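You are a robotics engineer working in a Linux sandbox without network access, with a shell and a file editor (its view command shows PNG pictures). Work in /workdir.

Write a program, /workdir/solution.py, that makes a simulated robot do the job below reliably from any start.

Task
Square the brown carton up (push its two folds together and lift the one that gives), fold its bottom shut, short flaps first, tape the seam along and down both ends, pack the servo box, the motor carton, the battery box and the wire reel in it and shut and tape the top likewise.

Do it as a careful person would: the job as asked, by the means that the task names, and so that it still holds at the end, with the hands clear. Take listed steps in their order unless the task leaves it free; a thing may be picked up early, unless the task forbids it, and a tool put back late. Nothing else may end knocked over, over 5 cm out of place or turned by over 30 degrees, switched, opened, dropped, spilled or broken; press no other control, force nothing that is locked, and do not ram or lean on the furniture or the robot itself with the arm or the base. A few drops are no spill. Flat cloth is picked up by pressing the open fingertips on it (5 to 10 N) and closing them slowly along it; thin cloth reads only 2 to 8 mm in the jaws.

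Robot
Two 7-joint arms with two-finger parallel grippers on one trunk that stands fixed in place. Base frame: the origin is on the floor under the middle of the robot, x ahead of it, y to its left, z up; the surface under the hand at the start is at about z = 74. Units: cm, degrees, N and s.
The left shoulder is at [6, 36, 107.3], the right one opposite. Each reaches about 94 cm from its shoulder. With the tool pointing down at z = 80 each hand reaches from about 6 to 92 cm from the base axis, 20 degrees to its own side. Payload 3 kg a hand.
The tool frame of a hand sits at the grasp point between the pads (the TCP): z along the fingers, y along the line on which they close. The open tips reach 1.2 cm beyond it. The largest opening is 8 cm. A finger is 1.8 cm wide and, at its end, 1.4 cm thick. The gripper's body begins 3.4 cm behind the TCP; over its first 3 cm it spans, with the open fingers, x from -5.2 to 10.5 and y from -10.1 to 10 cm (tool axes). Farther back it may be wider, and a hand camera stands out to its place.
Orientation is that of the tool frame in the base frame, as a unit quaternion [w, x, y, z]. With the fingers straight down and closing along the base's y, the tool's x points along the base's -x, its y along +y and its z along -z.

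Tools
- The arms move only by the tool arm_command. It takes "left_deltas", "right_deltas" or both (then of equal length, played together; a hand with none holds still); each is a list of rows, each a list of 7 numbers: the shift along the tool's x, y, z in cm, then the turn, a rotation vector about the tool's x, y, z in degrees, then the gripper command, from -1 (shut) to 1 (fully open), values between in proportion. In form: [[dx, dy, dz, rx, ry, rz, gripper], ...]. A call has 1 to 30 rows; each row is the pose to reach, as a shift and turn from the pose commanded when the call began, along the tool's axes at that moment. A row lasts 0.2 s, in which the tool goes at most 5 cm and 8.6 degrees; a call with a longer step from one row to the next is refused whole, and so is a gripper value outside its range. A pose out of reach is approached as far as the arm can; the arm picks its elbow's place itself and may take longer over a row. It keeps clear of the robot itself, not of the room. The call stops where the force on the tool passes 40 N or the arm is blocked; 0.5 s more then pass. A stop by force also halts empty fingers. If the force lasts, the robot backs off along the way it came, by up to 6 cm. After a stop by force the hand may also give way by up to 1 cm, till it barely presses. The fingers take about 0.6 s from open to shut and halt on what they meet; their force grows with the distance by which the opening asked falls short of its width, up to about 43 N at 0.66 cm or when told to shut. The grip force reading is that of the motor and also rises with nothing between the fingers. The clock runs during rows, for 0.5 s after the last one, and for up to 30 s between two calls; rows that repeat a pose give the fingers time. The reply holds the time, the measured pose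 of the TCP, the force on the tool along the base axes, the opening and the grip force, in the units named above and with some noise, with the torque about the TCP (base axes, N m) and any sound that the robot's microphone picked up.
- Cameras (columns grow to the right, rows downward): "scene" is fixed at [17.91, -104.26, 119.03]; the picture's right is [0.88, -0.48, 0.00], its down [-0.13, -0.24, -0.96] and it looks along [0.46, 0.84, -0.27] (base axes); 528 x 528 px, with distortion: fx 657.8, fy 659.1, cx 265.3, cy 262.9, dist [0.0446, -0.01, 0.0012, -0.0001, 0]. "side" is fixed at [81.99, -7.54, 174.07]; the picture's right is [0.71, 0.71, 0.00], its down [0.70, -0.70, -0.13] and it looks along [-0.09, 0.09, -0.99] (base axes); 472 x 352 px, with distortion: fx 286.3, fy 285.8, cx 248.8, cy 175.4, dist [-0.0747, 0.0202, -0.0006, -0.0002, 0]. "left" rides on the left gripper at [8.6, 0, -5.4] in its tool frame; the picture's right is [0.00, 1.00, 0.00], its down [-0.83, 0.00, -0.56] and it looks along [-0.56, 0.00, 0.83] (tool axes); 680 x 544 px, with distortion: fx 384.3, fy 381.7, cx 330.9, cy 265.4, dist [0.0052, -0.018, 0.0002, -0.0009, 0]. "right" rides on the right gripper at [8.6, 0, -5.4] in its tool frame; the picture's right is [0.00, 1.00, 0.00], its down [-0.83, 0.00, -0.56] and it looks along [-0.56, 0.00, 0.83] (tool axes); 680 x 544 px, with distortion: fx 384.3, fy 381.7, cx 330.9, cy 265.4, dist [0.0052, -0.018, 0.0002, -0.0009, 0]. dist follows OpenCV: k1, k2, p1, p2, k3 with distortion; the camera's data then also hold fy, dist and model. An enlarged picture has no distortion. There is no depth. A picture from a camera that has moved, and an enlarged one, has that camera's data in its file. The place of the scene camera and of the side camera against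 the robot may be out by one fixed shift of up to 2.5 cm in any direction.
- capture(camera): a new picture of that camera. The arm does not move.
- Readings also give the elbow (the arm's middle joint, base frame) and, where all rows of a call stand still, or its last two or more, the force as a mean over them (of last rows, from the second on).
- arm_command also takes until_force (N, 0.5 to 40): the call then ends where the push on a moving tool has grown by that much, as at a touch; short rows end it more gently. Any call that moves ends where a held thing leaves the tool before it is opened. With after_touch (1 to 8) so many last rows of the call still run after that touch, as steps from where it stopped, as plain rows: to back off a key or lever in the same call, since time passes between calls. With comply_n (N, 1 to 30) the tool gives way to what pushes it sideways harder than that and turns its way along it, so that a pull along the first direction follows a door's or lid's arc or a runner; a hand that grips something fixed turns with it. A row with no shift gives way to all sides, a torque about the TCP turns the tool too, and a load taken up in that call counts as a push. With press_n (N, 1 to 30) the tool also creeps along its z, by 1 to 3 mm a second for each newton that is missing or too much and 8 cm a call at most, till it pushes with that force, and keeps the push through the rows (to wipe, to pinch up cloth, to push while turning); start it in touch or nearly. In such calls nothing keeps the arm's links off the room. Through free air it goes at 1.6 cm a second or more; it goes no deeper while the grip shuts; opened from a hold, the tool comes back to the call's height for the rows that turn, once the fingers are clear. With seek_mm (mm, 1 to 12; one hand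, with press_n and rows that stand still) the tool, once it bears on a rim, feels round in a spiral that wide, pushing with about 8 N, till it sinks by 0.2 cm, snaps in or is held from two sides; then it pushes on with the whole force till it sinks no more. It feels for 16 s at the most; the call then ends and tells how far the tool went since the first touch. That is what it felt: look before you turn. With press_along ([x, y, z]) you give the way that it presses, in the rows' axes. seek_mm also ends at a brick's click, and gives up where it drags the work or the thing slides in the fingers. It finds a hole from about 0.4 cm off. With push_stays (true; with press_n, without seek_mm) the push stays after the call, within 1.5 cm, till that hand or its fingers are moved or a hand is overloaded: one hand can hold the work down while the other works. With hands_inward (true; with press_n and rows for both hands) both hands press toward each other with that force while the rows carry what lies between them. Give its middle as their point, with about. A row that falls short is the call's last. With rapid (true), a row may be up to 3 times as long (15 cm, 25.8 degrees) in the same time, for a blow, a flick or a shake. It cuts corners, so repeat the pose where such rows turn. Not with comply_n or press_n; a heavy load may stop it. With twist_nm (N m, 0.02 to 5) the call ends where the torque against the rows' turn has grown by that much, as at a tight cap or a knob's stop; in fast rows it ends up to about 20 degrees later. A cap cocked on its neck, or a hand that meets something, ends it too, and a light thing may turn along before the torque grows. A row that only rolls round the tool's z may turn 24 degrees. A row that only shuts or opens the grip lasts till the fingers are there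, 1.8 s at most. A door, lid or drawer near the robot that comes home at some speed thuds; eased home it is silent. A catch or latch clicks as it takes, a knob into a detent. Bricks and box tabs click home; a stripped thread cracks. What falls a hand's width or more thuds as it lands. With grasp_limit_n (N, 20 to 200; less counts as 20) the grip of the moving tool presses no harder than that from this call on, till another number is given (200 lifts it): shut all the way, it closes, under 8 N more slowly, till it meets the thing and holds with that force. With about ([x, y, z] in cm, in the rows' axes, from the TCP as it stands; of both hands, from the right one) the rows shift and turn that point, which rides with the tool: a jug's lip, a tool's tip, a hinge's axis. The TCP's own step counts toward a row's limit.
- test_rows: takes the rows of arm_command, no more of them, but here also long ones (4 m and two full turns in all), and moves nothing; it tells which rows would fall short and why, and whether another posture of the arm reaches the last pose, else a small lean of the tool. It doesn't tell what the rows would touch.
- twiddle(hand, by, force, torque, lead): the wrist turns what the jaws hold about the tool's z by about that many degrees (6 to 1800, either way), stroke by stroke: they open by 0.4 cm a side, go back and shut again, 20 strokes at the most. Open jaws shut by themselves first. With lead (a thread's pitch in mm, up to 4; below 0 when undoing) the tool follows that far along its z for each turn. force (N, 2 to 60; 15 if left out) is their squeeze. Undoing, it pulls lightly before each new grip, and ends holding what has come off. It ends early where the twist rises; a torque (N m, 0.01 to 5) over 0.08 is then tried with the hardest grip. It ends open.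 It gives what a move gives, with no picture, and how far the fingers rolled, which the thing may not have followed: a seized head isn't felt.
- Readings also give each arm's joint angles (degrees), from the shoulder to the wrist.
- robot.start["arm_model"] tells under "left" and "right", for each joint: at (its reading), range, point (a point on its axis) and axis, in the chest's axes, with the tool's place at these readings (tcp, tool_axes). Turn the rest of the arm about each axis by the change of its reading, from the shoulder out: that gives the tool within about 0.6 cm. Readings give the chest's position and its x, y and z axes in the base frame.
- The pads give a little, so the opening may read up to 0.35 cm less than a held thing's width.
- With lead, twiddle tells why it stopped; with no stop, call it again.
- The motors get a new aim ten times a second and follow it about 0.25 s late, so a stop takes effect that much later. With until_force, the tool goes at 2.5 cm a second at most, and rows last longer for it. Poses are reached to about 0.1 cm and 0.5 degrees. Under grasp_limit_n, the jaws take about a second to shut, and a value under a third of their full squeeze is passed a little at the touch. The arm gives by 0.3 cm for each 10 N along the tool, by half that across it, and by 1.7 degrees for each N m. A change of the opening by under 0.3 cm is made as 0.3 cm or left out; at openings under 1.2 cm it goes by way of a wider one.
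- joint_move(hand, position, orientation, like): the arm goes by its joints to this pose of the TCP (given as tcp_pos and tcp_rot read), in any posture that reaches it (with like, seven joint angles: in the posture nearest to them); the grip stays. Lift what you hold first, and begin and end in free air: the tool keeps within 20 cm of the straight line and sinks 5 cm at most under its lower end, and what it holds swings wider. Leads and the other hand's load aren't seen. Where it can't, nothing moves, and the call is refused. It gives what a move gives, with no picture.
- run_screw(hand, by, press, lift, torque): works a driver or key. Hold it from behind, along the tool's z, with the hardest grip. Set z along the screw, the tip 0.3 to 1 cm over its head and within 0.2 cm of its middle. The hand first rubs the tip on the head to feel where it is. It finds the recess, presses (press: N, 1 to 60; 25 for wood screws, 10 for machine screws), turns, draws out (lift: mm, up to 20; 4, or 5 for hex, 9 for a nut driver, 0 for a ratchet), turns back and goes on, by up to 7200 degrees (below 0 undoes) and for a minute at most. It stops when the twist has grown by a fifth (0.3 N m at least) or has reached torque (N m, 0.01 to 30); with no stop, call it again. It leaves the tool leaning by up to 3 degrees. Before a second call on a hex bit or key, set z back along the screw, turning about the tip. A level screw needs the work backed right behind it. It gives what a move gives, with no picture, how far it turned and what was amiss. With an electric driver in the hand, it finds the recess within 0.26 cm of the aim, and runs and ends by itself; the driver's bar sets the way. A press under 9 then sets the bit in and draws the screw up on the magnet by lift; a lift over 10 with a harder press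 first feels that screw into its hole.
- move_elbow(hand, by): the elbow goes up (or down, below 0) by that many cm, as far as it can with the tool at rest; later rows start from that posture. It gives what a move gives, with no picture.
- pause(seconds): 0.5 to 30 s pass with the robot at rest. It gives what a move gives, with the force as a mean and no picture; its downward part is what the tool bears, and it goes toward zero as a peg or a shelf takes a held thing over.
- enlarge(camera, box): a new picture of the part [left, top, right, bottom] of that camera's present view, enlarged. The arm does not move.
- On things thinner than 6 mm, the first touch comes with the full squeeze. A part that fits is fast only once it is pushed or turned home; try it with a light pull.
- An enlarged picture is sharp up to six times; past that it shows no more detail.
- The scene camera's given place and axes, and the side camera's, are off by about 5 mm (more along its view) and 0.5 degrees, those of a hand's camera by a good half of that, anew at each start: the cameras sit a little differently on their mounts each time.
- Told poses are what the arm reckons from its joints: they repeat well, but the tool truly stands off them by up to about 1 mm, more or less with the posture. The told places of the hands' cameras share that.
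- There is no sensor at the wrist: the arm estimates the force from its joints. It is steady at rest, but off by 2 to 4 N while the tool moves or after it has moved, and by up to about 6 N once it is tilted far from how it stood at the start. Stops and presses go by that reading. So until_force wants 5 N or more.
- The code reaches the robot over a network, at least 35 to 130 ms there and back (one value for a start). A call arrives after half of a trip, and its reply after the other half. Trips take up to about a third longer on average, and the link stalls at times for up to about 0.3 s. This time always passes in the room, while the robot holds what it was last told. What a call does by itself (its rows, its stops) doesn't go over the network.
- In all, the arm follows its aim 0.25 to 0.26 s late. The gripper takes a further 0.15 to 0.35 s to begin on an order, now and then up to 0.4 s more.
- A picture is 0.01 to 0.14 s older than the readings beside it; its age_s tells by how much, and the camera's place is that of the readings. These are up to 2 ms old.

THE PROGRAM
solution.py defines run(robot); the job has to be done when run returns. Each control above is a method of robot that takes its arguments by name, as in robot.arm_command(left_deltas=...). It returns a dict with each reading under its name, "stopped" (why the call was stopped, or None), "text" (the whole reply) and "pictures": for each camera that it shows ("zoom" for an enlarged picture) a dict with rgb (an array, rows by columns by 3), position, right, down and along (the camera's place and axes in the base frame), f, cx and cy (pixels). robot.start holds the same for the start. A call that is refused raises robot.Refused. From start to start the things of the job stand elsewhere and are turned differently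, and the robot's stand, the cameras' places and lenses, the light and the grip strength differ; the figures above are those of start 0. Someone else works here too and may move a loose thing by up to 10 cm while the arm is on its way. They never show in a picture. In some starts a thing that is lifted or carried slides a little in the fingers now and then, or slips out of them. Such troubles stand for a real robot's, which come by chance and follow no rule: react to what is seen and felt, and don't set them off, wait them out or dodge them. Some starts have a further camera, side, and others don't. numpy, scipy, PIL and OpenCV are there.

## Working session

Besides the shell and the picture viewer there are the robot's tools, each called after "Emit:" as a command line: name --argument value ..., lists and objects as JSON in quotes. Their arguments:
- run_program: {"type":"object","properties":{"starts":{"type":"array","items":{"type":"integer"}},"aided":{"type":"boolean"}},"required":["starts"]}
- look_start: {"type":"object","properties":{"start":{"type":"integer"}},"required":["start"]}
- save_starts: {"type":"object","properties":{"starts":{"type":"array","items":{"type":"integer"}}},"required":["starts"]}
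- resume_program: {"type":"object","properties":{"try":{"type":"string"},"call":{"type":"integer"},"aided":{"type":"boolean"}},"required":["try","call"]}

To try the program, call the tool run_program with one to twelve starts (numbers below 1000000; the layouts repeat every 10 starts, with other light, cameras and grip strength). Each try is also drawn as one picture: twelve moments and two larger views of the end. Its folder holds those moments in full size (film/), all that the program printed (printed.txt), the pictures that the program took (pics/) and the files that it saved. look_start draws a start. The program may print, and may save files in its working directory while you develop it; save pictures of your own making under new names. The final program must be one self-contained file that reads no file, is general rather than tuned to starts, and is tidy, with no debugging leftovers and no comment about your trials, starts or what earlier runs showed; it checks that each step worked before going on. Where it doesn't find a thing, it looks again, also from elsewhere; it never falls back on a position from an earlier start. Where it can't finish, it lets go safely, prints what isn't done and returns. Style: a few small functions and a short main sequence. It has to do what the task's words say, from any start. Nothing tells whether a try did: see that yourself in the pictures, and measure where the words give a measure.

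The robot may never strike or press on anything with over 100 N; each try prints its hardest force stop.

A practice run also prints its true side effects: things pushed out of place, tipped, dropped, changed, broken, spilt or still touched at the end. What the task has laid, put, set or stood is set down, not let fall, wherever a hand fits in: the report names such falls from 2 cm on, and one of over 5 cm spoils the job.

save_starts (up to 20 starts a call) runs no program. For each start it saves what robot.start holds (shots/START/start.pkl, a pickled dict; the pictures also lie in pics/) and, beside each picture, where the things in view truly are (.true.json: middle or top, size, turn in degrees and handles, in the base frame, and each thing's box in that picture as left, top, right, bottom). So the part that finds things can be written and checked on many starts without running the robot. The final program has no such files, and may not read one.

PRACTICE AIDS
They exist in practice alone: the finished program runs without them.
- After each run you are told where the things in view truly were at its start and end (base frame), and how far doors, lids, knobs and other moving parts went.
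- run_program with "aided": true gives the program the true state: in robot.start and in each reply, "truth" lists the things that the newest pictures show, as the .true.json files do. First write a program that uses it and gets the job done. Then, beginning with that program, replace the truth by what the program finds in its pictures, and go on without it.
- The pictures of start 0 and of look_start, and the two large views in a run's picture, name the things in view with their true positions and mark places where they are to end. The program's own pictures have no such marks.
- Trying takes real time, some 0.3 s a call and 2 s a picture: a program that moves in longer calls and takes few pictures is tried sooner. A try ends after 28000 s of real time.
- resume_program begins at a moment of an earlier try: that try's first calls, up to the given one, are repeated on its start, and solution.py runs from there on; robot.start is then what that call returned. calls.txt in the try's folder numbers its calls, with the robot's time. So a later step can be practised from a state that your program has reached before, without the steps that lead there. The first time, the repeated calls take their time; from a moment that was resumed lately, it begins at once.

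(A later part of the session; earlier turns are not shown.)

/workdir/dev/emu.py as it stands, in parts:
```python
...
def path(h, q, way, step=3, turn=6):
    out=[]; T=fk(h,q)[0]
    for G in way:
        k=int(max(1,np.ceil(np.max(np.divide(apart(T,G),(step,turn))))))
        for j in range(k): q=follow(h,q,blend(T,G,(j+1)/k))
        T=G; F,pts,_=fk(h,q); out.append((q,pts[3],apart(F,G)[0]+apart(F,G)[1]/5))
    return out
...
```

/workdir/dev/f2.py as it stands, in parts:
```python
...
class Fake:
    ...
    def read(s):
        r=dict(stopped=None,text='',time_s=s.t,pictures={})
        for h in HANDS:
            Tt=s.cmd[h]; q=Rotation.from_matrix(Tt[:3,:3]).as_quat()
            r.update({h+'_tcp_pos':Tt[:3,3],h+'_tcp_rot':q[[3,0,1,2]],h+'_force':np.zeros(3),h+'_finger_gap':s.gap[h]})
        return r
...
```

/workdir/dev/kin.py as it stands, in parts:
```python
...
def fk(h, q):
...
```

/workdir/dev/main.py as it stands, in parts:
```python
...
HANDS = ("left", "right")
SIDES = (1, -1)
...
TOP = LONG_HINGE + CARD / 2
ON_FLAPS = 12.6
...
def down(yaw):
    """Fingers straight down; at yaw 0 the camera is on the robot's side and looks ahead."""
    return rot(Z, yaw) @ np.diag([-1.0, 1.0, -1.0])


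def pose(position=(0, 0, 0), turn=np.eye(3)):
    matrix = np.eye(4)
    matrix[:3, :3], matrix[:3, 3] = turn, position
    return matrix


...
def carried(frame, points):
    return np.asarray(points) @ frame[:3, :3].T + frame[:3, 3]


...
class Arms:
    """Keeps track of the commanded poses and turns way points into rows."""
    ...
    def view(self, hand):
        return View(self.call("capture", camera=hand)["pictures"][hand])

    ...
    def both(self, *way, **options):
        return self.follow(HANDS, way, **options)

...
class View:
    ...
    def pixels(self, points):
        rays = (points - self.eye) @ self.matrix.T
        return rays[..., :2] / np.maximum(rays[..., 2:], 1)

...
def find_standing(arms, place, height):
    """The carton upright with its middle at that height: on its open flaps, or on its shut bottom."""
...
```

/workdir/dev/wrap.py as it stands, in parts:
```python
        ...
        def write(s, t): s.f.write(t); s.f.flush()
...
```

View /workdir/runs/042_start31/film.png

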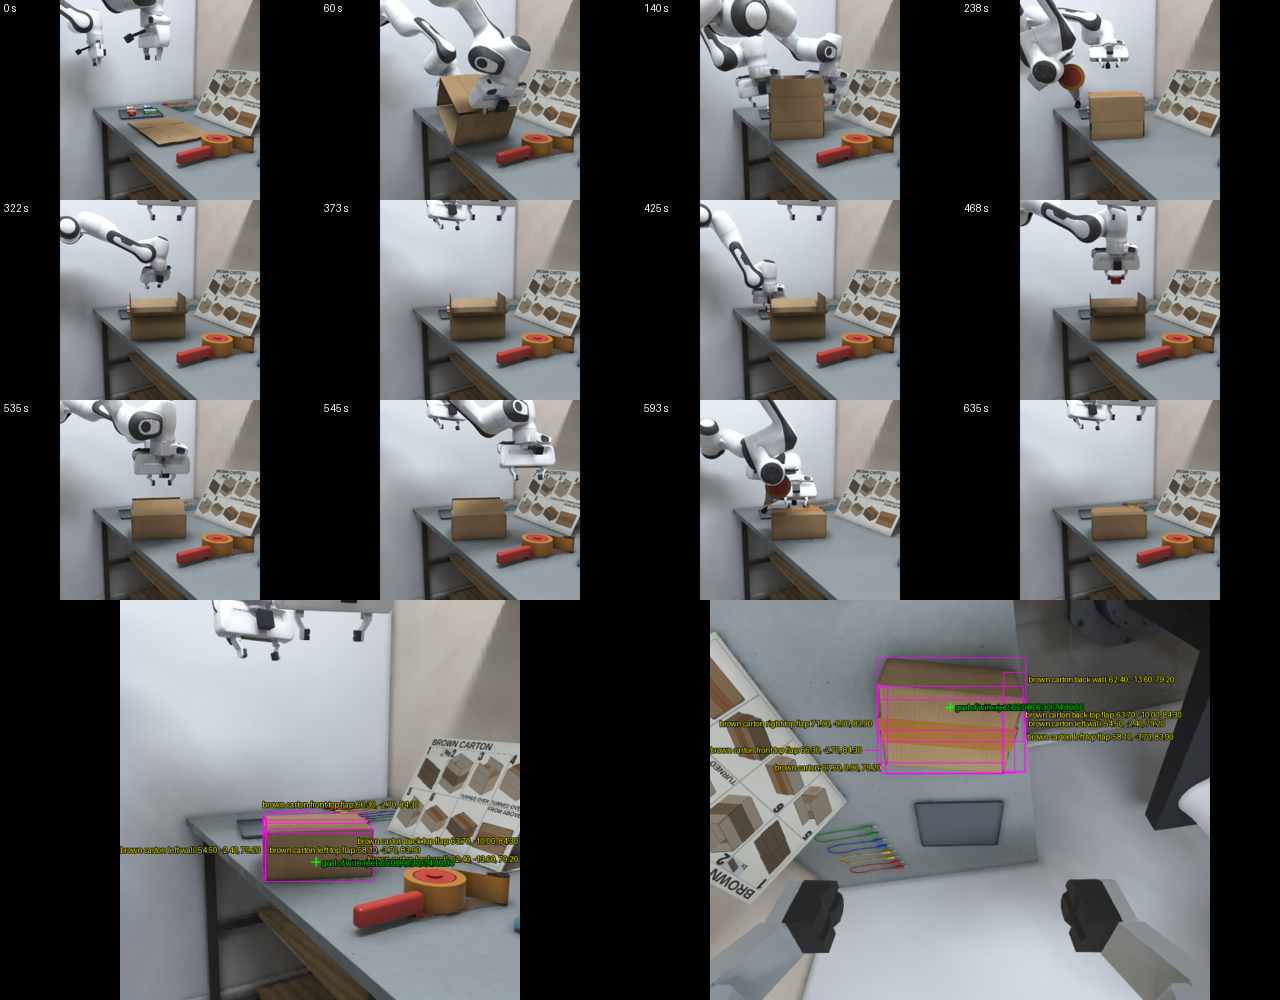

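```bash
cd /workdir && grep -l "leant" runs/*/*.txt | head; grep -h "leant" runs/0[34]*/*.txt | cut -c1-160 | sort | uniq | head -20; cat dev/kin.py | head -40; python3 - <<'E'
import sys; sys.path.insert(0,'dev')
import kin, numpy as np
np.set_printoptions(precision=1,suppress=True)
T,pts,ax=kin.fk('left',[34.1, 55.7, 4.3, 75.5, -29.3, 58.2, -55.8]); print(T[:3]); print(np.array(pts)); print(np.array(ax).round(2))
T,pts,ax=kin.fk('right',[8.3, -5.3, 1.0, 105.5, 11.4, 75.1, -68.1]); print(T[:3]); print(np.array(pts))
import pickle
L=pickle.load(open('runs/042_start31/log.pkl','rb'))
for j,(n,k,r) in enumerate(L):
    if isinstance(r,dict) and 'left_elbow' in r and r['left_joint angles'][1]>42: print(j,r['left_elbow'],r['left_joint angles'],'leant' in r['text'])
E
```

```text
runs/011_start7/printed.txt
runs/028_start7/printed.txt
runs/031_start7/printed.txt
runs/042_start31/detail.txt
  #232 t364 set_down:728  l[66.2 -2.9 78.4] F[1 0 1] g4.38 TEXT: ['the left forearm leant on something, up to 27 N']
  #233 t366 set_down:729  l[66.2 -2.8 78.3] F[0 1 2] g5.88 TEXT: ['the left forearm leant on something, up to 27 N']
  #234 t368 pack:754  l[65.3 -4.4 95.8] F[0 1 0] g5.88 TEXT: ['the left forearm leant on something, up to 21 N']
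#124  L[66.7 -6.6 78.5] F[-2 -1 1] g4.4 off 0.6,1 the left forearm leant on something, up to 15 N
#126  L[66.7 -6.7 78.4] F[-2 -1 1] g7.0 off 0.5,1 the left forearm leant on something, up to 16 N
#127  L[66 -8.2 95.5] F[-1 -1 1] g7.0 the left forearm leant on something, up to 15 N
import numpy as np, pickle
from scipy.spatial.transform import Rotation as Rot
M = pickle.load(open('/workdir/shots/0/start.pkl', 'rb'))['arm_model']
CH = np.array([0, 0, 107.3])
def fk(h, q):
    m = M[h]; R = np.eye(3); p = np.zeros(3); pts = []; ax = []
    for a, c, d in zip(np.array(m['axis']), np.array(m['point']), np.radians(np.array(q)-m['at'])):
        a = a/np.linalg.norm(a); pts.append(R@c+p+CH); ax.append(R@a)
        K = np.array([[0, -a[2], a[1]], [a[2], 0, -a[0]], [-a[1], a[0], 0]])
        r = np.eye(3)+np.sin(d)*K+(1-np.cos(d))*K@K
        p = R@(c-r@c)+p; R = R@r
    T = np.eye(4); T[:3, :3] = R@Rot.from_matrix(np.array(m['tool_axes']).T).as_matrix(); T[:3, 3] = R@m['tcp']+p+CH
    return T, np.array(pts), np.array(ax)
def jac(T, pts, ax): return np.vstack([np.cross(ax, T[:3, 3]-pts).T/100, ax.T])
def err(T, G): return np.r_[(G[:3, 3]-T[:3, 3])/100, Rot.from_matrix(G[:3, :3]@T[:3, :3].T).as_rotvec()]
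LIM = np.array(M['right']['range'], float)
def ik(h, G, q, n=60, null=None):
    q = np.array(q, float)
    for i in range(n):
        T, pts, ax = fk(h, q); J = jac(T, pts, ax); e = err(T, G)
        if np.abs(e).max() < 1e-4 and (null is None or i > n-10): break
        s = np.abs(e).max(); e = e*min(1, .08/max(s, 1e-9))
        dq = J.T@np.linalg.solve(J@J.T+1e-4*np.eye(6), e)
        if null is not None and i < n-10:
            N = np.linalg.svd(J)[2][-1]; dq = dq+N*np.clip(N@np.radians(null(q)), -.05, .05)
        q = np.clip(q+np.degrees(dq), LIM[:, 0], LIM[:, 1])
    T, pts, ax = fk(h, q); e = err(T, G)
    return q, np.linalg.norm(e[:3])*100+np.degrees(np.linalg.norm(e[3:]))/5, pts
def family(h, G, tries=60, seed=0):
    rs = np.random.RandomState(seed); out = []
    for _ in range(tries):
        q0 = np.array([0, 30, 0, 90, 0, 70, -45])+rs.randn(7)*[40, 25, 50, 20, 60, 30, 90]
        q, e, pts = ik(h, G, np.clip(q0, LIM[:, 0], LIM[:, 1]), 120)
        if e < .2: out.append((q, pts))
    return out
def margin(q): return min((q-LIM[:, 0]).min(), (LIM[:, 1]-q).min())
[[ 0.3  0.9  0.1 66.2]
 [ 0.9 -0.3  0.3 -2.9]
 [ 0.4  0.  -0.9 78.4]]
[[  6.   36.  107.3]
 [  6.   36.  107.3]
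 [ 27.6  21.4 125.1]
 [ 31.1  18.3 118.3]
 [ 58.   -3.1  99.3]
 [ 58.   -3.1  99.3]
 [ 64.8  -6.3  87.6]]
[[ 0.   0.  -1. ]
 [ 0.6  0.8  0. ]
 [-0.7  0.5 -0.6]
 [ 0.6  0.8 -0.1]
 [-0.6  0.5  0.7]
 [ 0.8  0.5  0.3]
 [-0.1 -0.3  0.9]]
[[ -0.3  -1.    0.1  59.8]
 [ -0.9   0.3   0.2 -23.6]
 [ -0.2   0.   -1.  121.3]]
[[  6.  -36.  107.3]
 [  6.  -36.  107.3]
 [  3.1 -36.4 138.8]
 [ 11.2 -35.1 139.5]
 [ 50.  -28.8 140.8]
 [ 50.  -28.8 140.8]
 [ 59.2 -25.6 131.1]]
8 [35.71, 32.19, 120.31] [5.8, 52.0, 5.2, 63.1, -20.3, 73.3, -58.3] False
13 [34.78, 29.1, 121.01] [11.7, 50.7, 6.6, 65.4, -20.3, 74.0, -51.3] False
32 [33.5, 26.5, 122.11] [17.8, 48.4, 4.3, 90.9, -4.6, 41.0, 22.8] False
50 [32.59, 40.08, 125.81] [-22.1, 45.1, 49.2, 112.8, 67.1, 34.5, 44.4] False
51 [32.59, 40.08, 125.81] [-22.1, 45.1, 49.2, 112.8, 67.1, 34.5, 44.4] False
52 [35.41, 40.0, 121.0] [-18.0, 53.6, 39.8, 110.2, 60.6, 29.7, 41.3] False
53 [35.01, 40.99, 121.51] [-20.0, 52.5, 39.2, 111.5, 60.1, 31.4, 40.5] False
135 [34.3, 40.09, 123.1] [-22.5, 52.8, 59.3, 93.9, -4.3, 49.5, -84.1] False
136 [34.8, 39.88, 122.11] [-21.7, 54.4, 58.0, 94.0, -4.8, 48.0, -84.9] False
137 [34.8, 39.88, 122.11] [-21.7, 54.4, 58.0, 94.0, -4.8, 48.0, -84.9] False
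138 [34.8, 39.88, 122.11] [-21.7, 54.4, 58.0, 94.0, -4.8, 48.0, -84.9] False
139 [34.8, 39.88, 122.11] [-21.7, 54.4, 58.0, 94.0, -4.8, 48.0, -84.9] False
140 [34.8, 39.88, 122.11] [-21.7, 54.4, 58.0, 94.0, -4.8, 48.0, -84.9] False
141 [34.8, 39.88, 122.11] [-21.7, 54.4, 58.0, 94.0, -4.8, 47.9, -84.9] False
142 [34.8, 39.88, 122.11] [-21.7, 54.4, 58.0, 94.0, -4.8, 48.0, -84.9] False
143 [34.8, 39.88, 122.11] [-21.7, 54.4, 58.0, 93.9, -4.8, 48.0, -84.9] False
144 [34.8, 39.88, 122.11] [-21.6, 54.4, 58.0, 93.9, -4.8, 47.7, -84.7] False
145 [34.8, 39.88, 122.11] [-21.6, 54.4, 58.0, 93.9, -4.8, 47.7, -84.8] False
146 [34.8, 39.88, 122.11] [-21.6, 54.5, 58.0, 93.9, -4.8, 47.8, -84.8] False
147 [34.8, 39.88, 122.11] [-21.6, 54.4, 58.0, 93.9, -4.8, 47.8, -84.8] False
148 [31.51, 45.01, 125.61] [-35.0, 48.0, 62.3, 87.1, -1.2, 66.6, -90.9] False
149 [31.49, 44.92, 125.61] [-34.9, 48.0, 62.3, 87.0, -1.2, 66.7, -90.8] False
152 [31.59, 44.92, 125.6] [-34.9, 48.1, 62.2, 86.9, -1.2, 66.8, -90.8] False
153 [31.59, 44.92, 125.6] [-34.9, 48.0, 62.2, 87.0, -1.2, 66.7, -90.8] False
154 [31.59, 44.92, 125.6] [-34.9, 48.0, 62.2, 87.0, -1.2, 66.7, -90.8] False
155 [31.59, 44.92, 125.6] [-34.9, 48.0, 62.2, 87.0, -1.2, 66.7, -90.8] False
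156 [31.59, 44.92, 125.6] [-34.9, 48.1, 62.2, 86.9, -1.2, 66.7, -90.8] False
166 [36.99, 45.79, 110.1] [-30.2, 77.5, 59.9, 85.5, 18.5, 58.5, -115.4] False
167 [37.21, 45.21, 110.1] [-29.2, 77.6, 60.2, 85.9, 18.8, 56.8, -115.2] False
168 [36.41, 46.21, 113.69] [-31.8, 71.9, 63.7, 89.7, 20.5, 56.9, -111.4] False
169 [36.3, 43.8, 116.7] [-26.4, 63.7, 51.6, 90.1, 47.8, 66.5, -18.2] False
170 [35.6, 38.8, 120.79] [-15.3, 53.8, 38.8, 85.3, 48.8, 70.6, 57.0] False
171 [38.1, 37.6, 113.3] [-11.3, 67.1, 34.7, 77.9, 46.3, 69.0, 50.5] False
172 [38.32, 37.4, 112.21] [-10.7, 69.2, 34.2, 76.3, 46.0, 68.9, 49.7] False
173 [38.19, 38.09, 112.19] [-11.9, 69.1, 33.5, 75.6, 45.3, 71.0, 50.0] False
186 [32.59, 27.3, 124.11] [13.8, 44.8, 14.8, 88.7, -20.1, 49.6, -72.1] False
187 [32.59, 27.3, 124.11] [13.8, 44.8, 14.8, 88.8, -20.2, 49.5, -72.1] False
200 [35.9, 33.0, 120.02] [3.0, 52.7, 10.2, 62.3, -24.5, 74.5, -56.8] False
203 [35.4, 37.8, 121.4] [-7.5, 50.1, 14.3, 81.2, -27.0, 51.6, -80.7] False
205 [35.4, 37.8, 121.4] [-7.5, 50.1, 14.3, 81.2, -27.0, 51.5, -80.7] False
219 [33.39, 30.11, 124.01] [13.9, 44.6, -6.1, 76.5, -12.4, 66.6, -60.0] False
222 [33.79, 33.9, 124.42] [4.5, 43.8, -1.0, 91.1, -13.1, 45.4, -84.2] False
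224 [35.3, 33.42, 121.61] [5.7, 49.5, -2.5, 89.5, -12.2, 41.4, -84.0] False
225 [35.31, 33.48, 121.58] [5.7, 49.4, -2.5, 89.4, -12.2, 41.4, -84.0] False
231 [30.29, 18.9, 120.8] [33.8, 50.9, 4.9, 77.6, -28.7, 61.3, -57.2] False
232 [31.11, 18.28, 118.29] [34.1, 55.7, 4.3, 75.5, -29.3, 58.2, -55.8] True
233 [31.2, 18.29, 118.2] [33.9, 56.0, 4.5, 75.1, -29.1, 58.7, -56.2] True
234 [27.89, 19.59, 125.11] [34.8, 42.5, 6.9, 72.2, -26.2, 75.8, -61.6] True
246 [34.3, 27.0, 120.98] [19.0, 50.6, -5.0, 65.7, -11.3, 72.7, -55.3] False
249 [36.89, 29.49, 115.78] [14.2, 60.5, -8.6, 58.8, 5.0, 78.9, -9.9] False
251 [37.51, 29.51, 112.9] [13.8, 65.6, -8.1, 57.0, 5.1, 75.6, -9.7] False
252 [37.51, 29.51, 112.9] [13.8, 65.6, -8.1, 57.0, 5.1, 75.6, -9.7] False
258 [29.91, 19.02, 121.59] [36.2, 49.4, -2.6, 84.2, 38.8, 46.5, 76.9] False
259 [30.89, 18.41, 118.99] [35.6, 54.3, -1.6, 81.8, 39.5, 44.2, 75.3] False
260 [30.89, 18.41, 118.99] [35.6, 54.3, -1.6, 81.8, 39.5, 44.2, 75.3] False
285 [28.61, 18.59, 123.08] [38.6, 46.4, -3.4, 84.0, 21.9, 47.7, 91.5] False
286 [29.62, 17.89, 120.89] [38.3, 50.8, -2.8, 82.6, 22.5, 44.7, 90.6] False
287 [29.62, 17.89, 120.89] [38.3, 50.8, -2.8, 82.6, 22.5, 44.7, 90.5] False
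312 [30.01, 20.61, 123.12] [30.9, 46.4, 6.1, 81.3, -21.5, 58.1, -62.3] False
313 [31.0, 19.99, 120.89] [31.0, 50.8, 5.7, 80.5, -22.3, 54.4, -61.3] False
314 [31.0, 19.99, 120.89] [31.0, 50.8, 5.7, 80.6, -22.3, 54.4, -61.3] False
338 [33.4, 29.02, 123.59] [12.3, 45.5, 6.9, 86.8, 29.0, 53.6, -112.3] False
342 [31.41, 24.91, 124.49] [20.9, 43.7, 8.9, 87.5, 29.0, 49.6, -102.9] False
343 [31.6, 24.81, 124.08] [21.0, 44.5, 8.9, 87.2, 28.8, 49.3, -102.9] False
344 [31.69, 24.79, 124.09] [21.0, 44.5, 9.0, 87.1, 28.8, 49.3, -102.9] False
345 [33.09, 27.7, 123.6] [10.8, 46.3, 21.8, 88.0, 16.9, 46.5, -96.7] False
346 [33.09, 27.7, 123.6] [10.7, 46.3, 21.8, 88.0, 17.0, 46.6, -96.6] False
383 [36.8, 40.0, 117.3] [-20.4, 63.9, 58.6, 89.1, -13.6, 48.5, -84.1] False
384 [37.18, 39.69, 116.21] [-19.6, 65.7, 57.4, 88.5, -14.0, 47.3, -85.2] False
385 [37.18, 39.69, 116.21] [-19.6, 65.7, 57.4, 88.5, -14.0, 47.3, -85.2] False
386 [37.18, 39.69, 116.21] [-19.6, 65.8, 57.4, 88.5, -14.0, 47.3, -85.2] False
387 [37.18, 39.69, 116.21] [-19.6, 65.7, 57.4, 88.5, -14.0, 47.3, -85.2] False
388 [37.18, 39.69, 116.21] [-19.6, 65.7, 57.4, 88.5, -14.0, 47.3, -85.2] False
389 [37.18, 39.69, 116.21] [-19.6, 65.8, 57.4, 88.5, -14.0, 47.3, -85.2] False
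390 [37.18, 39.69, 116.21] [-19.6, 65.8, 57.4, 88.5, -14.0, 47.3, -85.2] False
391 [37.18, 39.69, 116.21] [-19.6, 65.8, 57.4, 88.4, -14.0, 47.3, -85.2] False
392 [37.18, 39.69, 116.21] [-19.5, 65.8, 57.4, 88.3, -14.0, 47.3, -85.2] False
393 [37.18, 39.69, 116.21] [-19.5, 65.8, 57.3, 88.3, -14.0, 47.3, -85.2] False
394 [37.18, 39.69, 116.21] [-19.5, 65.8, 57.4, 88.3, -14.0, 47.3, -85.2] False
395 [37.18, 39.69, 116.21] [-19.5, 65.8, 57.4, 88.3, -14.0, 47.3, -85.2] False
396 [34.4, 45.48, 120.27] [-32.7, 59.1, 62.9, 84.0, -11.1, 64.5, -90.4] False
397 [34.4, 45.48, 120.27] [-32.7, 59.1, 62.9, 83.9, -11.1, 64.5, -90.4] False
400 [34.4, 45.48, 120.27] [-32.7, 59.1, 62.8, 84.0, -11.1, 64.5, -90.4] False
401 [34.4, 45.48, 120.27] [-32.6, 59.1, 62.8, 83.9, -11.1, 64.5, -90.4] False
402 [34.4, 45.48, 120.27] [-32.6, 59.1, 62.8, 83.9, -11.1, 64.5, -90.4] False
403 [34.4, 45.48, 120.27] [-32.6, 59.1, 62.8, 83.9, -11.1, 64.5, -90.4] False
404 [34.4, 45.48, 120.27] [-32.6, 59.1, 62.8, 83.9, -11.1, 64.5, -90.4] False
```

```bash
cd /workdir && cat dev/x1.py; sed -n 150,160p runs/042_start33/calls.txt
cat > dev/x2.py <<'E'

def look_ends(arms, frame, tag):
    arms.both([frame @ pose((0, side * 16, TOP + 13), down(-90 * side)) for side in SIDES], gap=8)
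    tiles = []
    for hand, side in zip(HANDS, SIDES):
        v = arms.view(hand)
        nn, zz = np.meshgrid(np.arange(-9, 9, .05), np.arange(TOP + 2, TOP - 11, -.05))
        uv = np.float32(v.pixels(carried(frame, np.stack([nn, np.full_like(nn, side * 11.35), zz], -1))))
        im = np.clip(cv2.remap(v.rgb, uv, None, cv2.INTER_CUBIC) * 1.5, 0, 255).astype(np.uint8)
        for d in range(0, 11): im[int((2 + d) / .05), :100:2] = 255
        tiles += [im, cv2.resize(v.rgb, (325, 260))]
        st = cv2.remap(v.strength, uv, None, cv2.INTER_LINEAR)
        print(tag, hand, 'strength mid', st[50:200:20, 180].round(2), 'side', st[50:200:20, 80].round(2))
    cv2.imwrite(f'ends_{tag}.jpg', np.hstack(tiles)[..., ::-1])

def run(robot):
    arms = Arms(robot)
    place = np.array([64.5, -1.2, 74])
    c = find_standing(arms, place, ON_FLAPS)
    look_ends(arms, c.frame, 'a')
E
cat dev/main.py dev/wrap.py dev/x2.py > solution.py
```

```text
def state(arms, tag):
    T = _truth(arms) or {t['name']: t for t in arms.call('capture', camera='scene').get('truth', [])}
    f = {n.split()[2]: v['now'] for n, v in T.items() if 'top flap' in n}
    p = [v['pivot'] for n, v in T.items() if n.endswith('back top flap')]
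    print('STATE', tag, f, p)
def run(robot):
    arms = Arms(robot); place = np.array([64.5, -6, 74])
    fold_longs(arms, place, TOP); print(fold_longs(arms, place, TOP)); state(arms, 'end')
150 250.3 s capture
151 256.9 s arm_command
152 258.9 s arm_command
153 261.1 s arm_command
154 262.3 s arm_command
155 263.8 s arm_command
156 266.6 s arm_command
157 268.8 s joint_move
158 269.7 s joint_move
159 269.8 s capture
160 269.9 s capture
```

Emit:
resume_program --try "042_start33" --call 122 --aided true

```text
start 33: the program crashed; ended at 204 s after 1 calls; force stops 0; side effects: none; picture: runs/043_start33/film.png
truly, at the start (base frame, cm): brown carton middle [67.0, 2.4, 74.2], turned -81.0 degrees; servo box middle [74.5, 27.1, 76.1], turned -174.0 degrees; brown carton inside top [62.6, 1.7, 81.8], turned -81.0 degrees; motor carton middle [65.7, 27.0, 75.9], turned -92.0 degrees; battery box middle [74.1, 37.8, 76.0], turned 177.0 degrees; wire reel middle [65.1, 37.6, 76.0], turned -178.0 degrees; brown carton back bottom flap middle [60.7, -13.8, 75.1], turned to 0.0 degrees (shut 90.0, open 0.0); brown carton right bottom flap middle [61.6, -17.2, 74.4], turned to -0.0 degrees (shut 90.0, open 0.0); brown carton front bottom flap middle [58.2, 1.0, 74.2], turned to 0.0 degrees (shut 90.0, open 0.0); brown carton left bottom flap middle [58.0, 4.5, 74.8], turned to 0.0 degrees (shut 90.0, open 0.0); brown carton back wall middle [69.4, -12.4, 75.1], turned to 178.0 degrees (shut 90.0, open 0.0); brown carton right wall middle [70.0, -15.9, 74.4], turned to 2.0 degrees (shut 90.0, open 0.0); brown carton left wall middle [66.4, 5.9, 74.8], turned to 2.0 degrees (shut 90.0, open 0.0); brown carton back top flap middle [78.2,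 -10.9, 75.1], turned to 0.0 degrees (shut 90.0, open 0.0); spares tray middle [69.9, 32.4, 74.6], turned -178.0 degrees; brown carton right top flap middle [78.4, -14.5, 74.4], turned to -0.0 degrees (shut 90.0, open 0.0)
truly, at the end (base frame, cm): brown carton middle [63.8, 6.9, 86.6], turned 162.0 degrees; servo box middle [74.5, 27.1, 76.1], turned -174.0 degrees; brown carton inside top [61.4, -0.4, 91.1], turned 162.0 degrees; motor carton middle [65.7, 27.0, 75.9], turned -92.0 degrees; battery box middle [74.1, 37.8, 76.0], turned 177.0 degrees; wire reel middle [65.1, 37.6, 76.0], turned -178.0 degrees; brown carton back bottom flap middle [59.9, -4.8, 94.0], turned to 52.6 degrees (shut 90.0, open 0.0); brown carton left bottom flap middle [68.4, -2.7, 91.5], turned to 87.3 degrees (shut 90.0, open 0.0); brown carton front bottom flap middle [62.9, 4.0, 94.0], turned to 52.5 degrees (shut 90.0, open 0.0); brown carton left wall middle [72.0, -3.9, 86.6], turned to 89.7 degrees (shut 90.0, open 0.0); brown carton back wall middle [58.9, -7.7, 86.6], turned to 90.3 degrees (shut 90.0, open 0.0); brown carton right bottom flap middle [54.4, 1.9, 91.3], turned to 89.8 degrees (shut 90.0, open 0.0); brown carton right wall middle [50.8, 3.1, 86.6], turned to 89.7 degrees (shut 90.0, open 0.0); brown carton left top flap middle [72.0, -3.9, 78.2], turned to -0.0 degrees (shut 90.0, open 0.0); brown carton back top flap middle [58.9, -7.7, 77.8], turned to 0.6 degrees (shut 90.0, open 0.0); red tape gun middle [82.7, -20.6, 76.7], turned 164.0 degrees
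truly, parts that move: brown carton back bottom flap turns from 90 (shut) to 0 (open) degrees: 0 at the start, -2.2 to 90.3 on the way, 52.6 at the end; brown carton right bottom flap turns from 90 (shut) to 0 (open) degrees: -0 at the start, -0 to 151.5 on the way, 89.8 at the end; brown carton front bottom flap turns from 90 (shut) to 0 (open) degrees: 0 at the start, -0.1 to 90.3 on the way, 52.5 at the end; brown carton left bottom flap turns from 90 (shut) to 0 (open) degrees: 0 at the start, 0 to 145.2 on the way, 87.3 at the end; brown carton back wall turns from 90 (shut) to 0 (open) degrees: 178 at the start, 45 to 178 on the way, 90.3 at the end; brown carton right wall turns from 90 (shut) to 0 (open) degrees: 2 at the start, 2 to 135 on the way, 89.7 at the end; brown carton left wall turns from 90 (shut) to 0 (open) degrees: 2 at the start, 2 to 135 on the way, 89.7 at the end; brown carton back top flap turns from 90 (shut) to 0 (open) degrees: 0 at the start, 0 to 0.6 on the way, 0.6 at the end
  #1 t204 rest:310  l[ 59.8  16.2 121.3] F[-1  1  0] g8.0 r[ 70.4 -14.3 117.3] F[-1  1 -1] g8.0 heard=thud TEXT: ['right hand out of reach, approached as far as the arm can: row 14 (row 14: joint 5, 6 at its end (1 is at the shoulder); short by 0.6 cm and 4.0 degrees)']
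Traceback (most recent call last):
  File "solution.py", line 920, in run
    c = find_standing(arms, place, ON_FLAPS)
  File "solution.py", line 858, in find_standing
    c = _fs(arms, *a, **k); w = _walls(_truth(arms))
  File "solution.py", line 353, in find_standing
    (x, y, yaw, corner, shorts, *longs), views = find_carton(arms, place, shape, guesses, (3, 3, 8, 8, 8))
                                                 ~~~~~~~~~~~^^^^^^^^^^^^^^^^^^^^^^^^^^^^^^^^^^^^^^^^^^^^^^
  File "solution.py", line 319, in find_carton
    rest(arms, spot)
    ~~~~^^^^^^^^^^^^
  File "solution.py", line 310, in rest
    arms.both(homes, gap=8)
    ~~~~~~~~~^^^^^^^^^^^^^^
  File "solution.py", line 178, in both
    return self.follow(HANDS, way, **options)
           ~~~~~~~~~~~^^^^^^^^^^^^^^^^^^^^^^^
  File "solution.py", line 156, in follow
    return any(self.play(hands, rows[i:i + 30], options) for i in range(0, len(rows), 30))
  File "solution.py", line 156, in <genexpr>
    return any(self.play(hands, rows[i:i + 30], options) for i in range(0, len(rows), 30))
               ~~~~~~~~~^^^^^^^^^^^^^^^^^^^^^^^^^^^^^^^^
  File "solution.py", line 174, in play
    expect(all(apart(goal, self.aim[hand])[0] < 2 for hand, goal in zip(hands, rows[-1])), "a pose is out of reach")
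    ~~~~~~^^^^^^^^^^^^^^^^^^^^^^^^^^^^^^^^^^^^^^^^^^^^^^^^^^^^^^^^^^^^^^^^^^^^^^^^^^^^^^^^^^^^^^^^^^^^^^^^^^^^^^^^^^
  File "solution.py", line 53, in expect
    raise Stuck(trouble)
<run_path>.Stuck: a pose is out of reach
```

```bash
cd /workdir && cp dev/main.py dev/main042.py && python3 - <<'E'
s=open('dev/x2.py').read()
s=s[:s.index('def run(robot)')]
s+='''
class End(Exception): pass
_tape = tape
def tape(arms, place, height):
    with suppress(Stuck): _tape(arms, place, height)
    look_ends(arms, find_standing(arms, place, height).frame, 'a')
    raise End
_run1 = run
def run(robot):
    with suppress(End): _run1(robot)
'''
open('dev/x2.py','w').write(s)
E
cat > dev/mk3.sh <<'E'
#!/bin/bash
# dev/mk3.sh MAIN EXTRA try call [sed-expr...]
cd /workdir
R="('$3', $4)"; M=$1; X=$2; shift 4
A=(-e ''); for e in "$@"; do A+=(-e "$e"); done
{ sed "${A[@]}" $M; cat dev/wrap.py $X; echo "RESUME = $R"; cat dev/harness.py; } > solution.py
python3 -m py_compile solution.py
E
chmod +x dev/mk3.sh; dev/mk3.sh dev/main042.py dev/x2.py 042_start33 122
```

```text
(no output)
```

Emit:
resume_program --try "042_start33" --call 122 --aided true

```text
start 33: the program ran to its end; ended at 283 s after 45 calls; force stops 0; side effects: none; picture: runs/044_start33/film.png
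truly, at the start (base frame, cm): brown carton middle [67.0, 2.4, 74.2], turned -81.0 degrees; servo box middle [74.5, 27.1, 76.1], turned -174.0 degrees; brown carton inside top [62.6, 1.7, 81.8], turned -81.0 degrees; motor carton middle [65.7, 27.0, 75.9], turned -92.0 degrees; battery box middle [74.1, 37.8, 76.0], turned 177.0 degrees; wire reel middle [65.1, 37.6, 76.0], turned -178.0 degrees; brown carton back bottom flap middle [60.7, -13.8, 75.1], turned to 0.0 degrees (shut 90.0, open 0.0); brown carton right bottom flap middle [61.6, -17.2, 74.4], turned to -0.0 degrees (shut 90.0, open 0.0); brown carton front bottom flap middle [58.2, 1.0, 74.2], turned to 0.0 degrees (shut 90.0, open 0.0); brown carton left bottom flap middle [58.0, 4.5, 74.8], turned to 0.0 degrees (shut 90.0, open 0.0); brown carton back wall middle [69.4, -12.4, 75.1], turned to 178.0 degrees (shut 90.0, open 0.0); brown carton right wall middle [70.0, -15.9, 74.4], turned to 2.0 degrees (shut 90.0, open 0.0); brown carton left wall middle [66.4, 5.9, 74.8], turned to 2.0 degrees (shut 90.0, open 0.0); brown carton back top flap middle [78.2, -10.9, 75.1], turned to 0.0 degrees (shut 90.0, open 0.0); spares tray middle [69.9, 32.4, 74.6], turned -178.0 degrees; brown carton right top flap middle [78.4, -14.5, 74.4], turned to -0.0 degrees (shut 90.0, open 0.0)
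truly, at the end (base frame, cm): brown carton middle [58.5, 13.5, 86.6], turned 139.0 degrees; servo box middle [74.5, 27.1, 76.1], turned -174.0 degrees; brown carton inside top [53.4, 7.8, 91.1], turned 139.0 degrees; motor carton middle [65.7, 27.0, 75.9], turned -92.0 degrees; battery box middle [74.1, 37.8, 76.0], turned 177.0 degrees; wire reel middle [65.1, 37.6, 76.0], turned -178.0 degrees; brown carton right bottom flap middle [47.6, 12.8, 91.3], turned to 89.9 degrees (shut 90.0, open 0.0); brown carton left bottom flap middle [58.8, 3.2, 91.3], turned to 89.7 degrees (shut 90.0, open 0.0); brown carton right wall middle [44.8, 15.4, 86.6], turned to 87.4 degrees (shut 90.0, open 0.0); brown carton left wall middle [61.6, 0.6, 86.6], turned to 87.4 degrees (shut 90.0, open 0.0); brown carton front bottom flap middle [56.0, 10.7, 91.7], turned to 90.0 degrees (shut 90.0, open 0.0); brown carton back bottom flap middle [50.4, 5.3, 91.8], turned to 89.3 degrees (shut 90.0, open 0.0); brown carton back wall middle [47.9, 2.4, 86.6], turned to 92.6 degrees (shut 90.0, open 0.0); brown carton right top flap middle [44.8, 15.4, 78.2], turned to -0.0 degrees (shut 90.0, open 0.0); brown carton left top flap middle [61.6, 0.6, 78.2], turned to 0.0 degrees (shut 90.0, open 0.0); brown carton front top flap middle [58.4, 13.4, 77.8], turned to 1.7 degrees (shut 90.0, open 0.0)
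truly, parts that move: brown carton back bottom flap turns from 90 (shut) to 0 (open) degrees: 0 at the start, 0 to 89.6 on the way, 89.3 at the end; brown carton right bottom flap turns from 90 (shut) to 0 (open) degrees: -0 at the start, -0 to 90 on the way, 89.9 at the end; brown carton front bottom flap turns from 90 (shut) to 0 (open) degrees: 0 at the start, 0 to 90.3 on the way, 90 at the end; brown carton left bottom flap turns from 90 (shut) to 0 (open) degrees: 0 at the start, 0 to 90 on the way, 89.7 at the end; brown carton back wall turns from 90 (shut) to 0 (open) degrees: 178 at the start, 89.9 to 178 on the way, 92.6 at the end; brown carton right wall turns from 90 (shut) to 0 (open) degrees: 2 at the start, 2 to 90.1 on the way, 87.4 at the end; brown carton left wall turns from 90 (shut) to 0 (open) degrees: 2 at the start, 2 to 90.1 on the way, 87.4 at the end; brown carton back top flap turns from 90 (shut) to 0 (open) degrees: 0 at the start, -0.8 to 0.7 on the way, -0.7 at the end
8
  #134 t225 feel_wall:625  r[ 85.   -7.6 102.7] F[ 5  2 -8] g2.22
  #135 t226 feel_wall:625  r[ 84.8  -7.5 102.7] F[ 4  1 -8] g2.26
  #136 t227 feel_wall:625  r[ 84.5  -7.4 102.6] F[ 5  2 -8] g2.3
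  #137 t228 feel_wall:625  r[ 84.3  -7.4 102.7] F[ 6  2 -7] g2.3
  #138 t233 lay_tape:648  r[ 80.7  -6.2 108.1] F[ 7  2 -7] g2.81 heard=rip, rip
  #139 t237 lay_tape:649  l[66.2  4.1 95.4] F[0 2 1] g6.01
  #140 t238 lay_tape:650  l[66.2  4.  93.2] F[ 0  1 12] g6.01
  #141 t244 lay_tape:651  r[ 54.3   1.7 110.5] F[ 5 -1 -6] g3.39
  #142 t250 lay_tape:652  r[ 37.2   7.1 101.8] F[-6  2  7] g2.42 heard=snap
  #143 t250 feel_wall:625  r[ 37.6   7.  101.7] F[-9  4  7] g2.42
  #144 t251 feel_wall:625  r[ 37.9   6.9 101.8] F[-9  2  5] g2.42
  #145 t252 feel_wall:625  r[ 38.1   6.7 101.7] F[-10   2   5] g2.42
  #146 t253 feel_wall:625  r[ 38.4   6.6 101.8] F[-9  1  5] g2.42
  #147 t254 feel_wall:625  r[ 38.7   6.5 101.7] F[-9  2  5] g2.42
  #148 t254 feel_wall:625  r[ 39.    6.4 101.7] F[-10   2   5] g2.42
  #149 t255 feel_wall:625  r[ 39.4   6.3 101.7] F[-9  1  5] g2.42
  #150 t256 feel_wall:625  r[ 39.6   6.2 101.7] F[-9  1  5] g2.42
  #151 t257 feel_wall:625  r[ 39.9   6.1 101.7] F[-9  0  5] g2.42
  #152 t258 feel_wall:625  r[ 40.2   6.  101.7] F[-8  1  6] g2.42
  #153 t258 feel_wall:625  r[ 40.5   5.9 101.7] F[-9  0  5] g2.42
  #154 t265 tape:689  r[ 65.6 -35.9  99.5] F[ 1  2 -4] g2.18
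  #155 t268 tape:689  r[ 69.4 -33.8  79.9] F[-1 -1 -1] g2.18
  #156 t270 tape:690  r[ 69.4 -33.7  77.1] F[ 0 -1  1] g2.18 stopped=stopped in row 1 (right hand): the force on the tool changed by as much as was asked; the commanded pose now lies on the row's line, as far along as the tool got
  #157 t271 tape:691  r[ 69.3 -33.6  77. ] F[ 1 -1  0] g6.01
  #158 t273 tape:692  r[ 69.2 -33.7  91.9] F[ 0  0 -1] g6.01
  #159 t275 rest:310  l[ 60.   15.8 121.8] F[1 0 1] g8.0 r[ 59.5 -19.3 121.2] F[ 0  0 -1] g8.0
  #160 t278 rest:312 joint_move l[ 59.8  15.8 121.3] F[0 1 2] g8.0
  #161 t278 rest:312 joint_move r[ 59.8 -19.4 121.3] F[-1  0  0] g8.0
  fit28 card [53.38  8.22 49.67 87.06 90.23 77.8  84.19] overlap 0.958 (0.7s)
   ERR standing [0.3  0.02 0.  ] yaw 1.1 true corner 87.7
  #165 t283 look_ends:904  l[ 41.2  18.6 104.9] F[2 0 1] g8.0 r[ 65.6  -2.2 104.9] F[-1  1  0] g8.0
a left strength mid [0.3  0.32 0.34 0.33 0.33 0.33 0.33 0.32] side [0.31 0.32 0.31 0.33 0.33 0.33 0.32 0.33]
a right strength mid [0.68 0.64 0.66 0.64 0.66 0.64 0.42 0.41] side [0.38 0.42 0.41 0.41 0.4  0.4  0.4  0.4 ]
```

```bash
cd /workdir && cut -c1-170 runs/044_start33/detail.txt | grep -n "" | sed -n '105,135p'; sed -n 110,118p runs/042_start33/detail.txt | cut -c1-170; sed -n 118,126p runs/042_start33/calls.txt; head -8 runs/044_start33/calls.txt; cat runs/044_start33/printed.txt | head -5
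```

```text
105:  #114 t185 take_gun:665  r[ 69.4 -33.7  83.9] F[ 0 -1  0] g5.97
106:  fit25 gun [0.35 0.06] overlap 0.934 (0.1s)
107:  #116 t188 take_gun:667  r[ 69.4 -33.7  76.9] F[ 0 -1  1] g5.97
108:  #117 t190 take_gun:668  r[ 69.4 -33.7  76.9] F[-2  0  1] g2.18
109:  fit26 gun [-2.07  0.44  3.44] overlap 0.911 (0.1s)
110:   HELD red tape gun true [-3.84  1.72 -0.03] seen [-5.67  1.85  0.66] guess [-3.6   1.85 -0.  ] tilt 0
111:  #120 t192 tape:680  r[ 67.3 -33.7  90.8] F[ 0  0 -6] g2.18
112:  #121 t200 tape:682  r[ 85.8  -7.8 111.8] F[-1  3 -8] g2.18
   HELD red tape gun true [-3.84  1.72 -0.03] seen [-5.67  1.85  0.66] guess [-3.6   1.85 -0.  ] tilt 0
  #120 t192 tape:680  r[ 67.3 -33.7  90.8] F[ 0  0 -6] g2.18
  #121 t200 tape:682  r[ 85.8  -7.8 111.8] F[-1  3 -8] g2.18
  fit27 gun [-2.46  0.58  4.3 ] overlap 0.917 (0.1s)
   MOVED red tape gun [ 73.1 -31.8  76.9] -> [ 86.9  -8.1 107.8] 161.0 90
   HELD red tape gun true [-3.78  1.76 -0.01] seen [-6.05  1.85  0.85] guess [-3.6   1.85 -0.  ] tilt 90
  #124 t203 lay_tape:644  l[60.2  0.1 99.3] F[-2 -1  1] g8.0
  #125 t205 lay_tape:645  l[60.2  0.  93.4] F[ 0 -1 12] g5.93
  #126 t208 lay_tape:646  r[ 87.7  -8.3 102.5] F[ 0  2 -6] g2.18
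118 190.0 s capture
119 190.3 s capture
120 192.5 s arm_command
121 199.5 s arm_command
122 199.6 s capture
123 199.8 s capture
124 203.2 s arm_command
125 205.4 s arm_command
126 207.7 s arm_command
1 2.8 s arm_command
2 2.9 s capture
3 4.5 s arm_command
4 4.6 s capture
5 4.9 s capture
6 7.8 s arm_command
7 7.9 s capture
8 10.0 s arm_command
  fit27 gun [-2.46  0.58  4.3 ] overlap 0.917 (0.1s)
   MOVED red tape gun [ 73.1 -31.8  76.9] -> [ 86.9  -8.1 107.8] 161.0 90
   HELD red tape gun true [-3.78  1.76 -0.01] seen [-6.05  1.85  0.85] guess [-3.6   1.85 -0.  ] tilt 90
  #124 t213 lay_tape:644  l[60.3  0.  99.3] F[0 1 2] g8.0
  #125 t216 lay_tape:645  l[60.2 -0.  93.4] F[-2 -2 10] g5.93
```

View /workdir/runs/044_start33/ends_a.jpg

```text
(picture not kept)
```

```bash
cd /workdir && head -22 runs/044_start33/printed.txt | cut -c1-170; python3 - <<'E'
import pickle, numpy as np
for r in ('042_start33','044_start33'):
    L=pickle.load(open(f'runs/{r}/log.pkl','rb'))
    print(r)
    for j in range(121,140):
        n,k,x=L[j]
        if 'right_deltas' in k: print(j,x['time_s'],x['right_tcp_pos'],x['right_force'],x['right_moment'],x['right_finger_gap'],x['right_gripper_force'],x['left_force'])
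E
ls runs/044_start33/film
```

```text
  fit27 gun [-2.46  0.58  4.3 ] overlap 0.917 (0.1s)
   MOVED red tape gun [ 73.1 -31.8  76.9] -> [ 86.9  -8.1 107.8] 161.0 90
   HELD red tape gun true [-3.78  1.76 -0.01] seen [-6.05  1.85  0.85] guess [-3.6   1.85 -0.  ] tilt 90
  #124 t213 lay_tape:644  l[60.3  0.  99.3] F[0 1 2] g8.0
  #125 t216 lay_tape:645  l[60.2 -0.  93.4] F[-2 -2 10] g5.93
  #126 t218 lay_tape:646  r[ 87.7  -8.3 102.5] F[ 0  2 -6] g2.18
  #127 t219 feel_wall:625  r[ 87.   -8.2 102.6] F[ 1  2 -6] g2.18
  #128 t220 feel_wall:625  r[ 86.6  -8.  102.6] F[ 1  2 -7] g2.18
  #129 t221 feel_wall:625  r[ 86.4  -7.9 102.6] F[ 2  2 -6] g2.18
  #130 t222 feel_wall:625  r[ 86.1  -7.8 102.6] F[ 1  3 -7] g2.18
  #131 t222 feel_wall:625  r[ 85.8  -7.8 102.6] F[ 1  4 -7] g2.18
  #132 t223 feel_wall:625  r[ 85.6  -7.7 102.6] F[ 4  3 -8] g2.18 heard=rip
  #133 t224 feel_wall:625  r[ 85.3  -7.6 102.7] F[ 4  2 -9] g2.18
  #134 t225 feel_wall:625  r[ 85.   -7.6 102.7] F[ 5  2 -8] g2.22
  #135 t226 feel_wall:625  r[ 84.8  -7.5 102.7] F[ 4  1 -8] g2.26
  #136 t227 feel_wall:625  r[ 84.5  -7.4 102.6] F[ 5  2 -8] g2.3
  #137 t228 feel_wall:625  r[ 84.3  -7.4 102.7] F[ 6  2 -7] g2.3
  #138 t233 lay_tape:648  r[ 80.7  -6.2 108.1] F[ 7  2 -7] g2.81 heard=rip, rip
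  #139 t237 lay_tape:649  l[66.2  4.1 95.4] F[0 2 1] g6.01
  #140 t238 lay_tape:650  l[66.2  4.  93.2] F[ 0  1 12] g6.01
  #141 t244 lay_tape:651  r[ 54.3   1.7 110.5] F[ 5 -1 -6] g3.39
  #142 t250 lay_tape:652  r[ 37.2   7.1 101.8] F[-6  2  7] g2.42 heard=snap
042_start33
121 199.5 [85.85, -7.78, 111.82] [-0.6, 2.9, -7.8] [0.2, -0.2, 0.35] 2.18 23.3 [-0.6, 0.3, 1.1]
126 207.7 [87.7, -8.32, 102.48] [-0.4, 2.5, -5.9] [-0.07, -0.31, 0.2] 2.18 24.1 [-0.1, -1.3, 10.9]
127 208.7 [86.97, -8.12, 102.56] [0.3, 3.6, -7.5] [0.25, -0.38, 0.13] 2.18 24.2 [0.3, -1.0, 11.0]
128 209.5 [86.64, -8.03, 102.56] [0.3, 3.4, -7.6] [0.22, -0.42, 0.22] 2.18 23.8 [0.1, -1.0, 10.9]
129 210.4 [86.33, -7.92, 102.56] [0.5, 3.6, -7.6] [0.18, -0.45, 0.19] 2.18 24.2 [-0.3, -1.2, 11.6]
130 211.2 [86.04, -7.84, 102.6] [0.0, 3.2, -7.3] [0.03, -0.39, 0.22] 2.18 23.8 [-0.4, -1.0, 11.5]
131 212.0 [85.83, -7.68, 102.56] [0.0, 3.1, -7.1] [0.09, -0.33, 0.19] 2.18 24.1 [-0.2, -0.7, 11.3]
132 212.8 [85.55, -7.71, 102.53] [2.6, 3.1, -6.8] [-0.01, -0.62, 0.3] 2.18 23.9 [-0.4, -1.0, 11.5]
133 213.6 [85.37, -7.65, 102.64] [4.5, 1.9, -6.7] [0.03, -0.83, 0.39] 2.18 24.1 [-0.5, -0.9, 10.9]
134 219.2 [80.61, -6.18, 108.34] [5.9, 1.5, 3.2] [0.17, -0.15, 0.33] 2.18 24.0 [-1.5, 1.1, 10.0]
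137 230.9 [54.05, 1.93, 110.36] [0.5, 2.5, -7.6] [0.29, -0.23, 0.36] 2.18 24.0 [-2.4, 2.4, 14.1]
138 235.9 [37.36, 7.0, 101.46] [0.1, 3.2, -5.2] [0.2, 0.02, 0.19] 2.18 23.8 [-1.8, 1.9, 13.7]
139 236.7 [37.86, 6.81, 101.44] [-0.5, 3.3, -7.3] [0.16, 0.1, -0.01] 2.18 24.3 [-2.0, 1.9, 14.0]
044_start33
121 199.5 [85.85, -7.78, 111.82] [-0.6, 2.9, -7.8] [0.2, -0.2, 0.35] 2.18 23.3 [-0.6, 0.3, 1.1]
126 218.2 [87.66, -8.26, 102.51] [-0.1, 1.6, -6.2] [-0.14, -0.12, 0.13] 2.18 24.5 [-1.0, -2.1, 9.7]
127 219.2 [86.99, -8.16, 102.58] [1.4, 2.2, -6.3] [-0.06, -0.24, 0.18] 2.18 23.9 [-0.8, -2.3, 9.4]
128 220.0 [86.62, -8.01, 102.61] [1.3, 2.1, -6.8] [0.01, -0.31, 0.16] 2.18 23.9 [-0.5, -2.0, 9.3]
129 220.8 [86.37, -7.91, 102.59] [1.5, 2.4, -6.4] [0.01, -0.28, 0.17] 2.18 23.7 [-1.3, -1.8, 9.8]
130 221.6 [86.06, -7.79, 102.62] [0.7, 3.0, -6.6] [0.0, -0.41, 0.09] 2.18 24.3 [-0.9, -2.1, 9.6]
131 222.3 [85.82, -7.76, 102.6] [0.9, 3.5, -6.7] [0.01, -0.28, 0.06] 2.18 24.1 [-0.8, -2.4, 9.2]
132 223.1 [85.55, -7.69, 102.62] [3.6, 2.7, -7.6] [0.11, -0.58, 0.06] 2.18 23.7 [-0.8, -2.2, 9.2]
133 223.9 [85.32, -7.65, 102.7] [4.3, 2.4, -9.0] [0.13, -0.74, -0.01] 2.18 23.6 [-1.6, -1.7, 9.7]
134 224.9 [85.03, -7.63, 102.72] [4.9, 1.5, -8.1] [0.13, -0.93, 0.04] 2.22 24.2 [-3.1, -0.6, 10.6]
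135 225.9 [84.79, -7.5, 102.71] [4.5, 1.2, -7.9] [-0.01, -0.93, 0.0] 2.26 23.6 [-3.0, -0.6, 10.7]
136 226.8 [84.47, -7.42, 102.65] [5.0, 2.1, -7.9] [-0.04, -0.86, 0.05] 2.3 24.6 [-2.4, -0.9, 9.9]
137 227.5 [84.28, -7.39, 102.69] [5.7, 1.6, -7.2] [-0.13, -0.88, 0.15] 2.3 24.6 [-2.9, -0.7, 10.5]
138 232.8 [80.69, -6.23, 108.09] [6.7, 1.6, -6.8] [0.0, -1.05, 0.31] 2.81 24.2 [-3.5, -0.7, 10.3]
00_200s.png
01_210s.png
02_210s.png
03_222s.png
04_237s.png
05_237s.png
06_250s.png
07_250s.png
08_265s.png
09_279s.png
10_279s.png
11_283s.png
```

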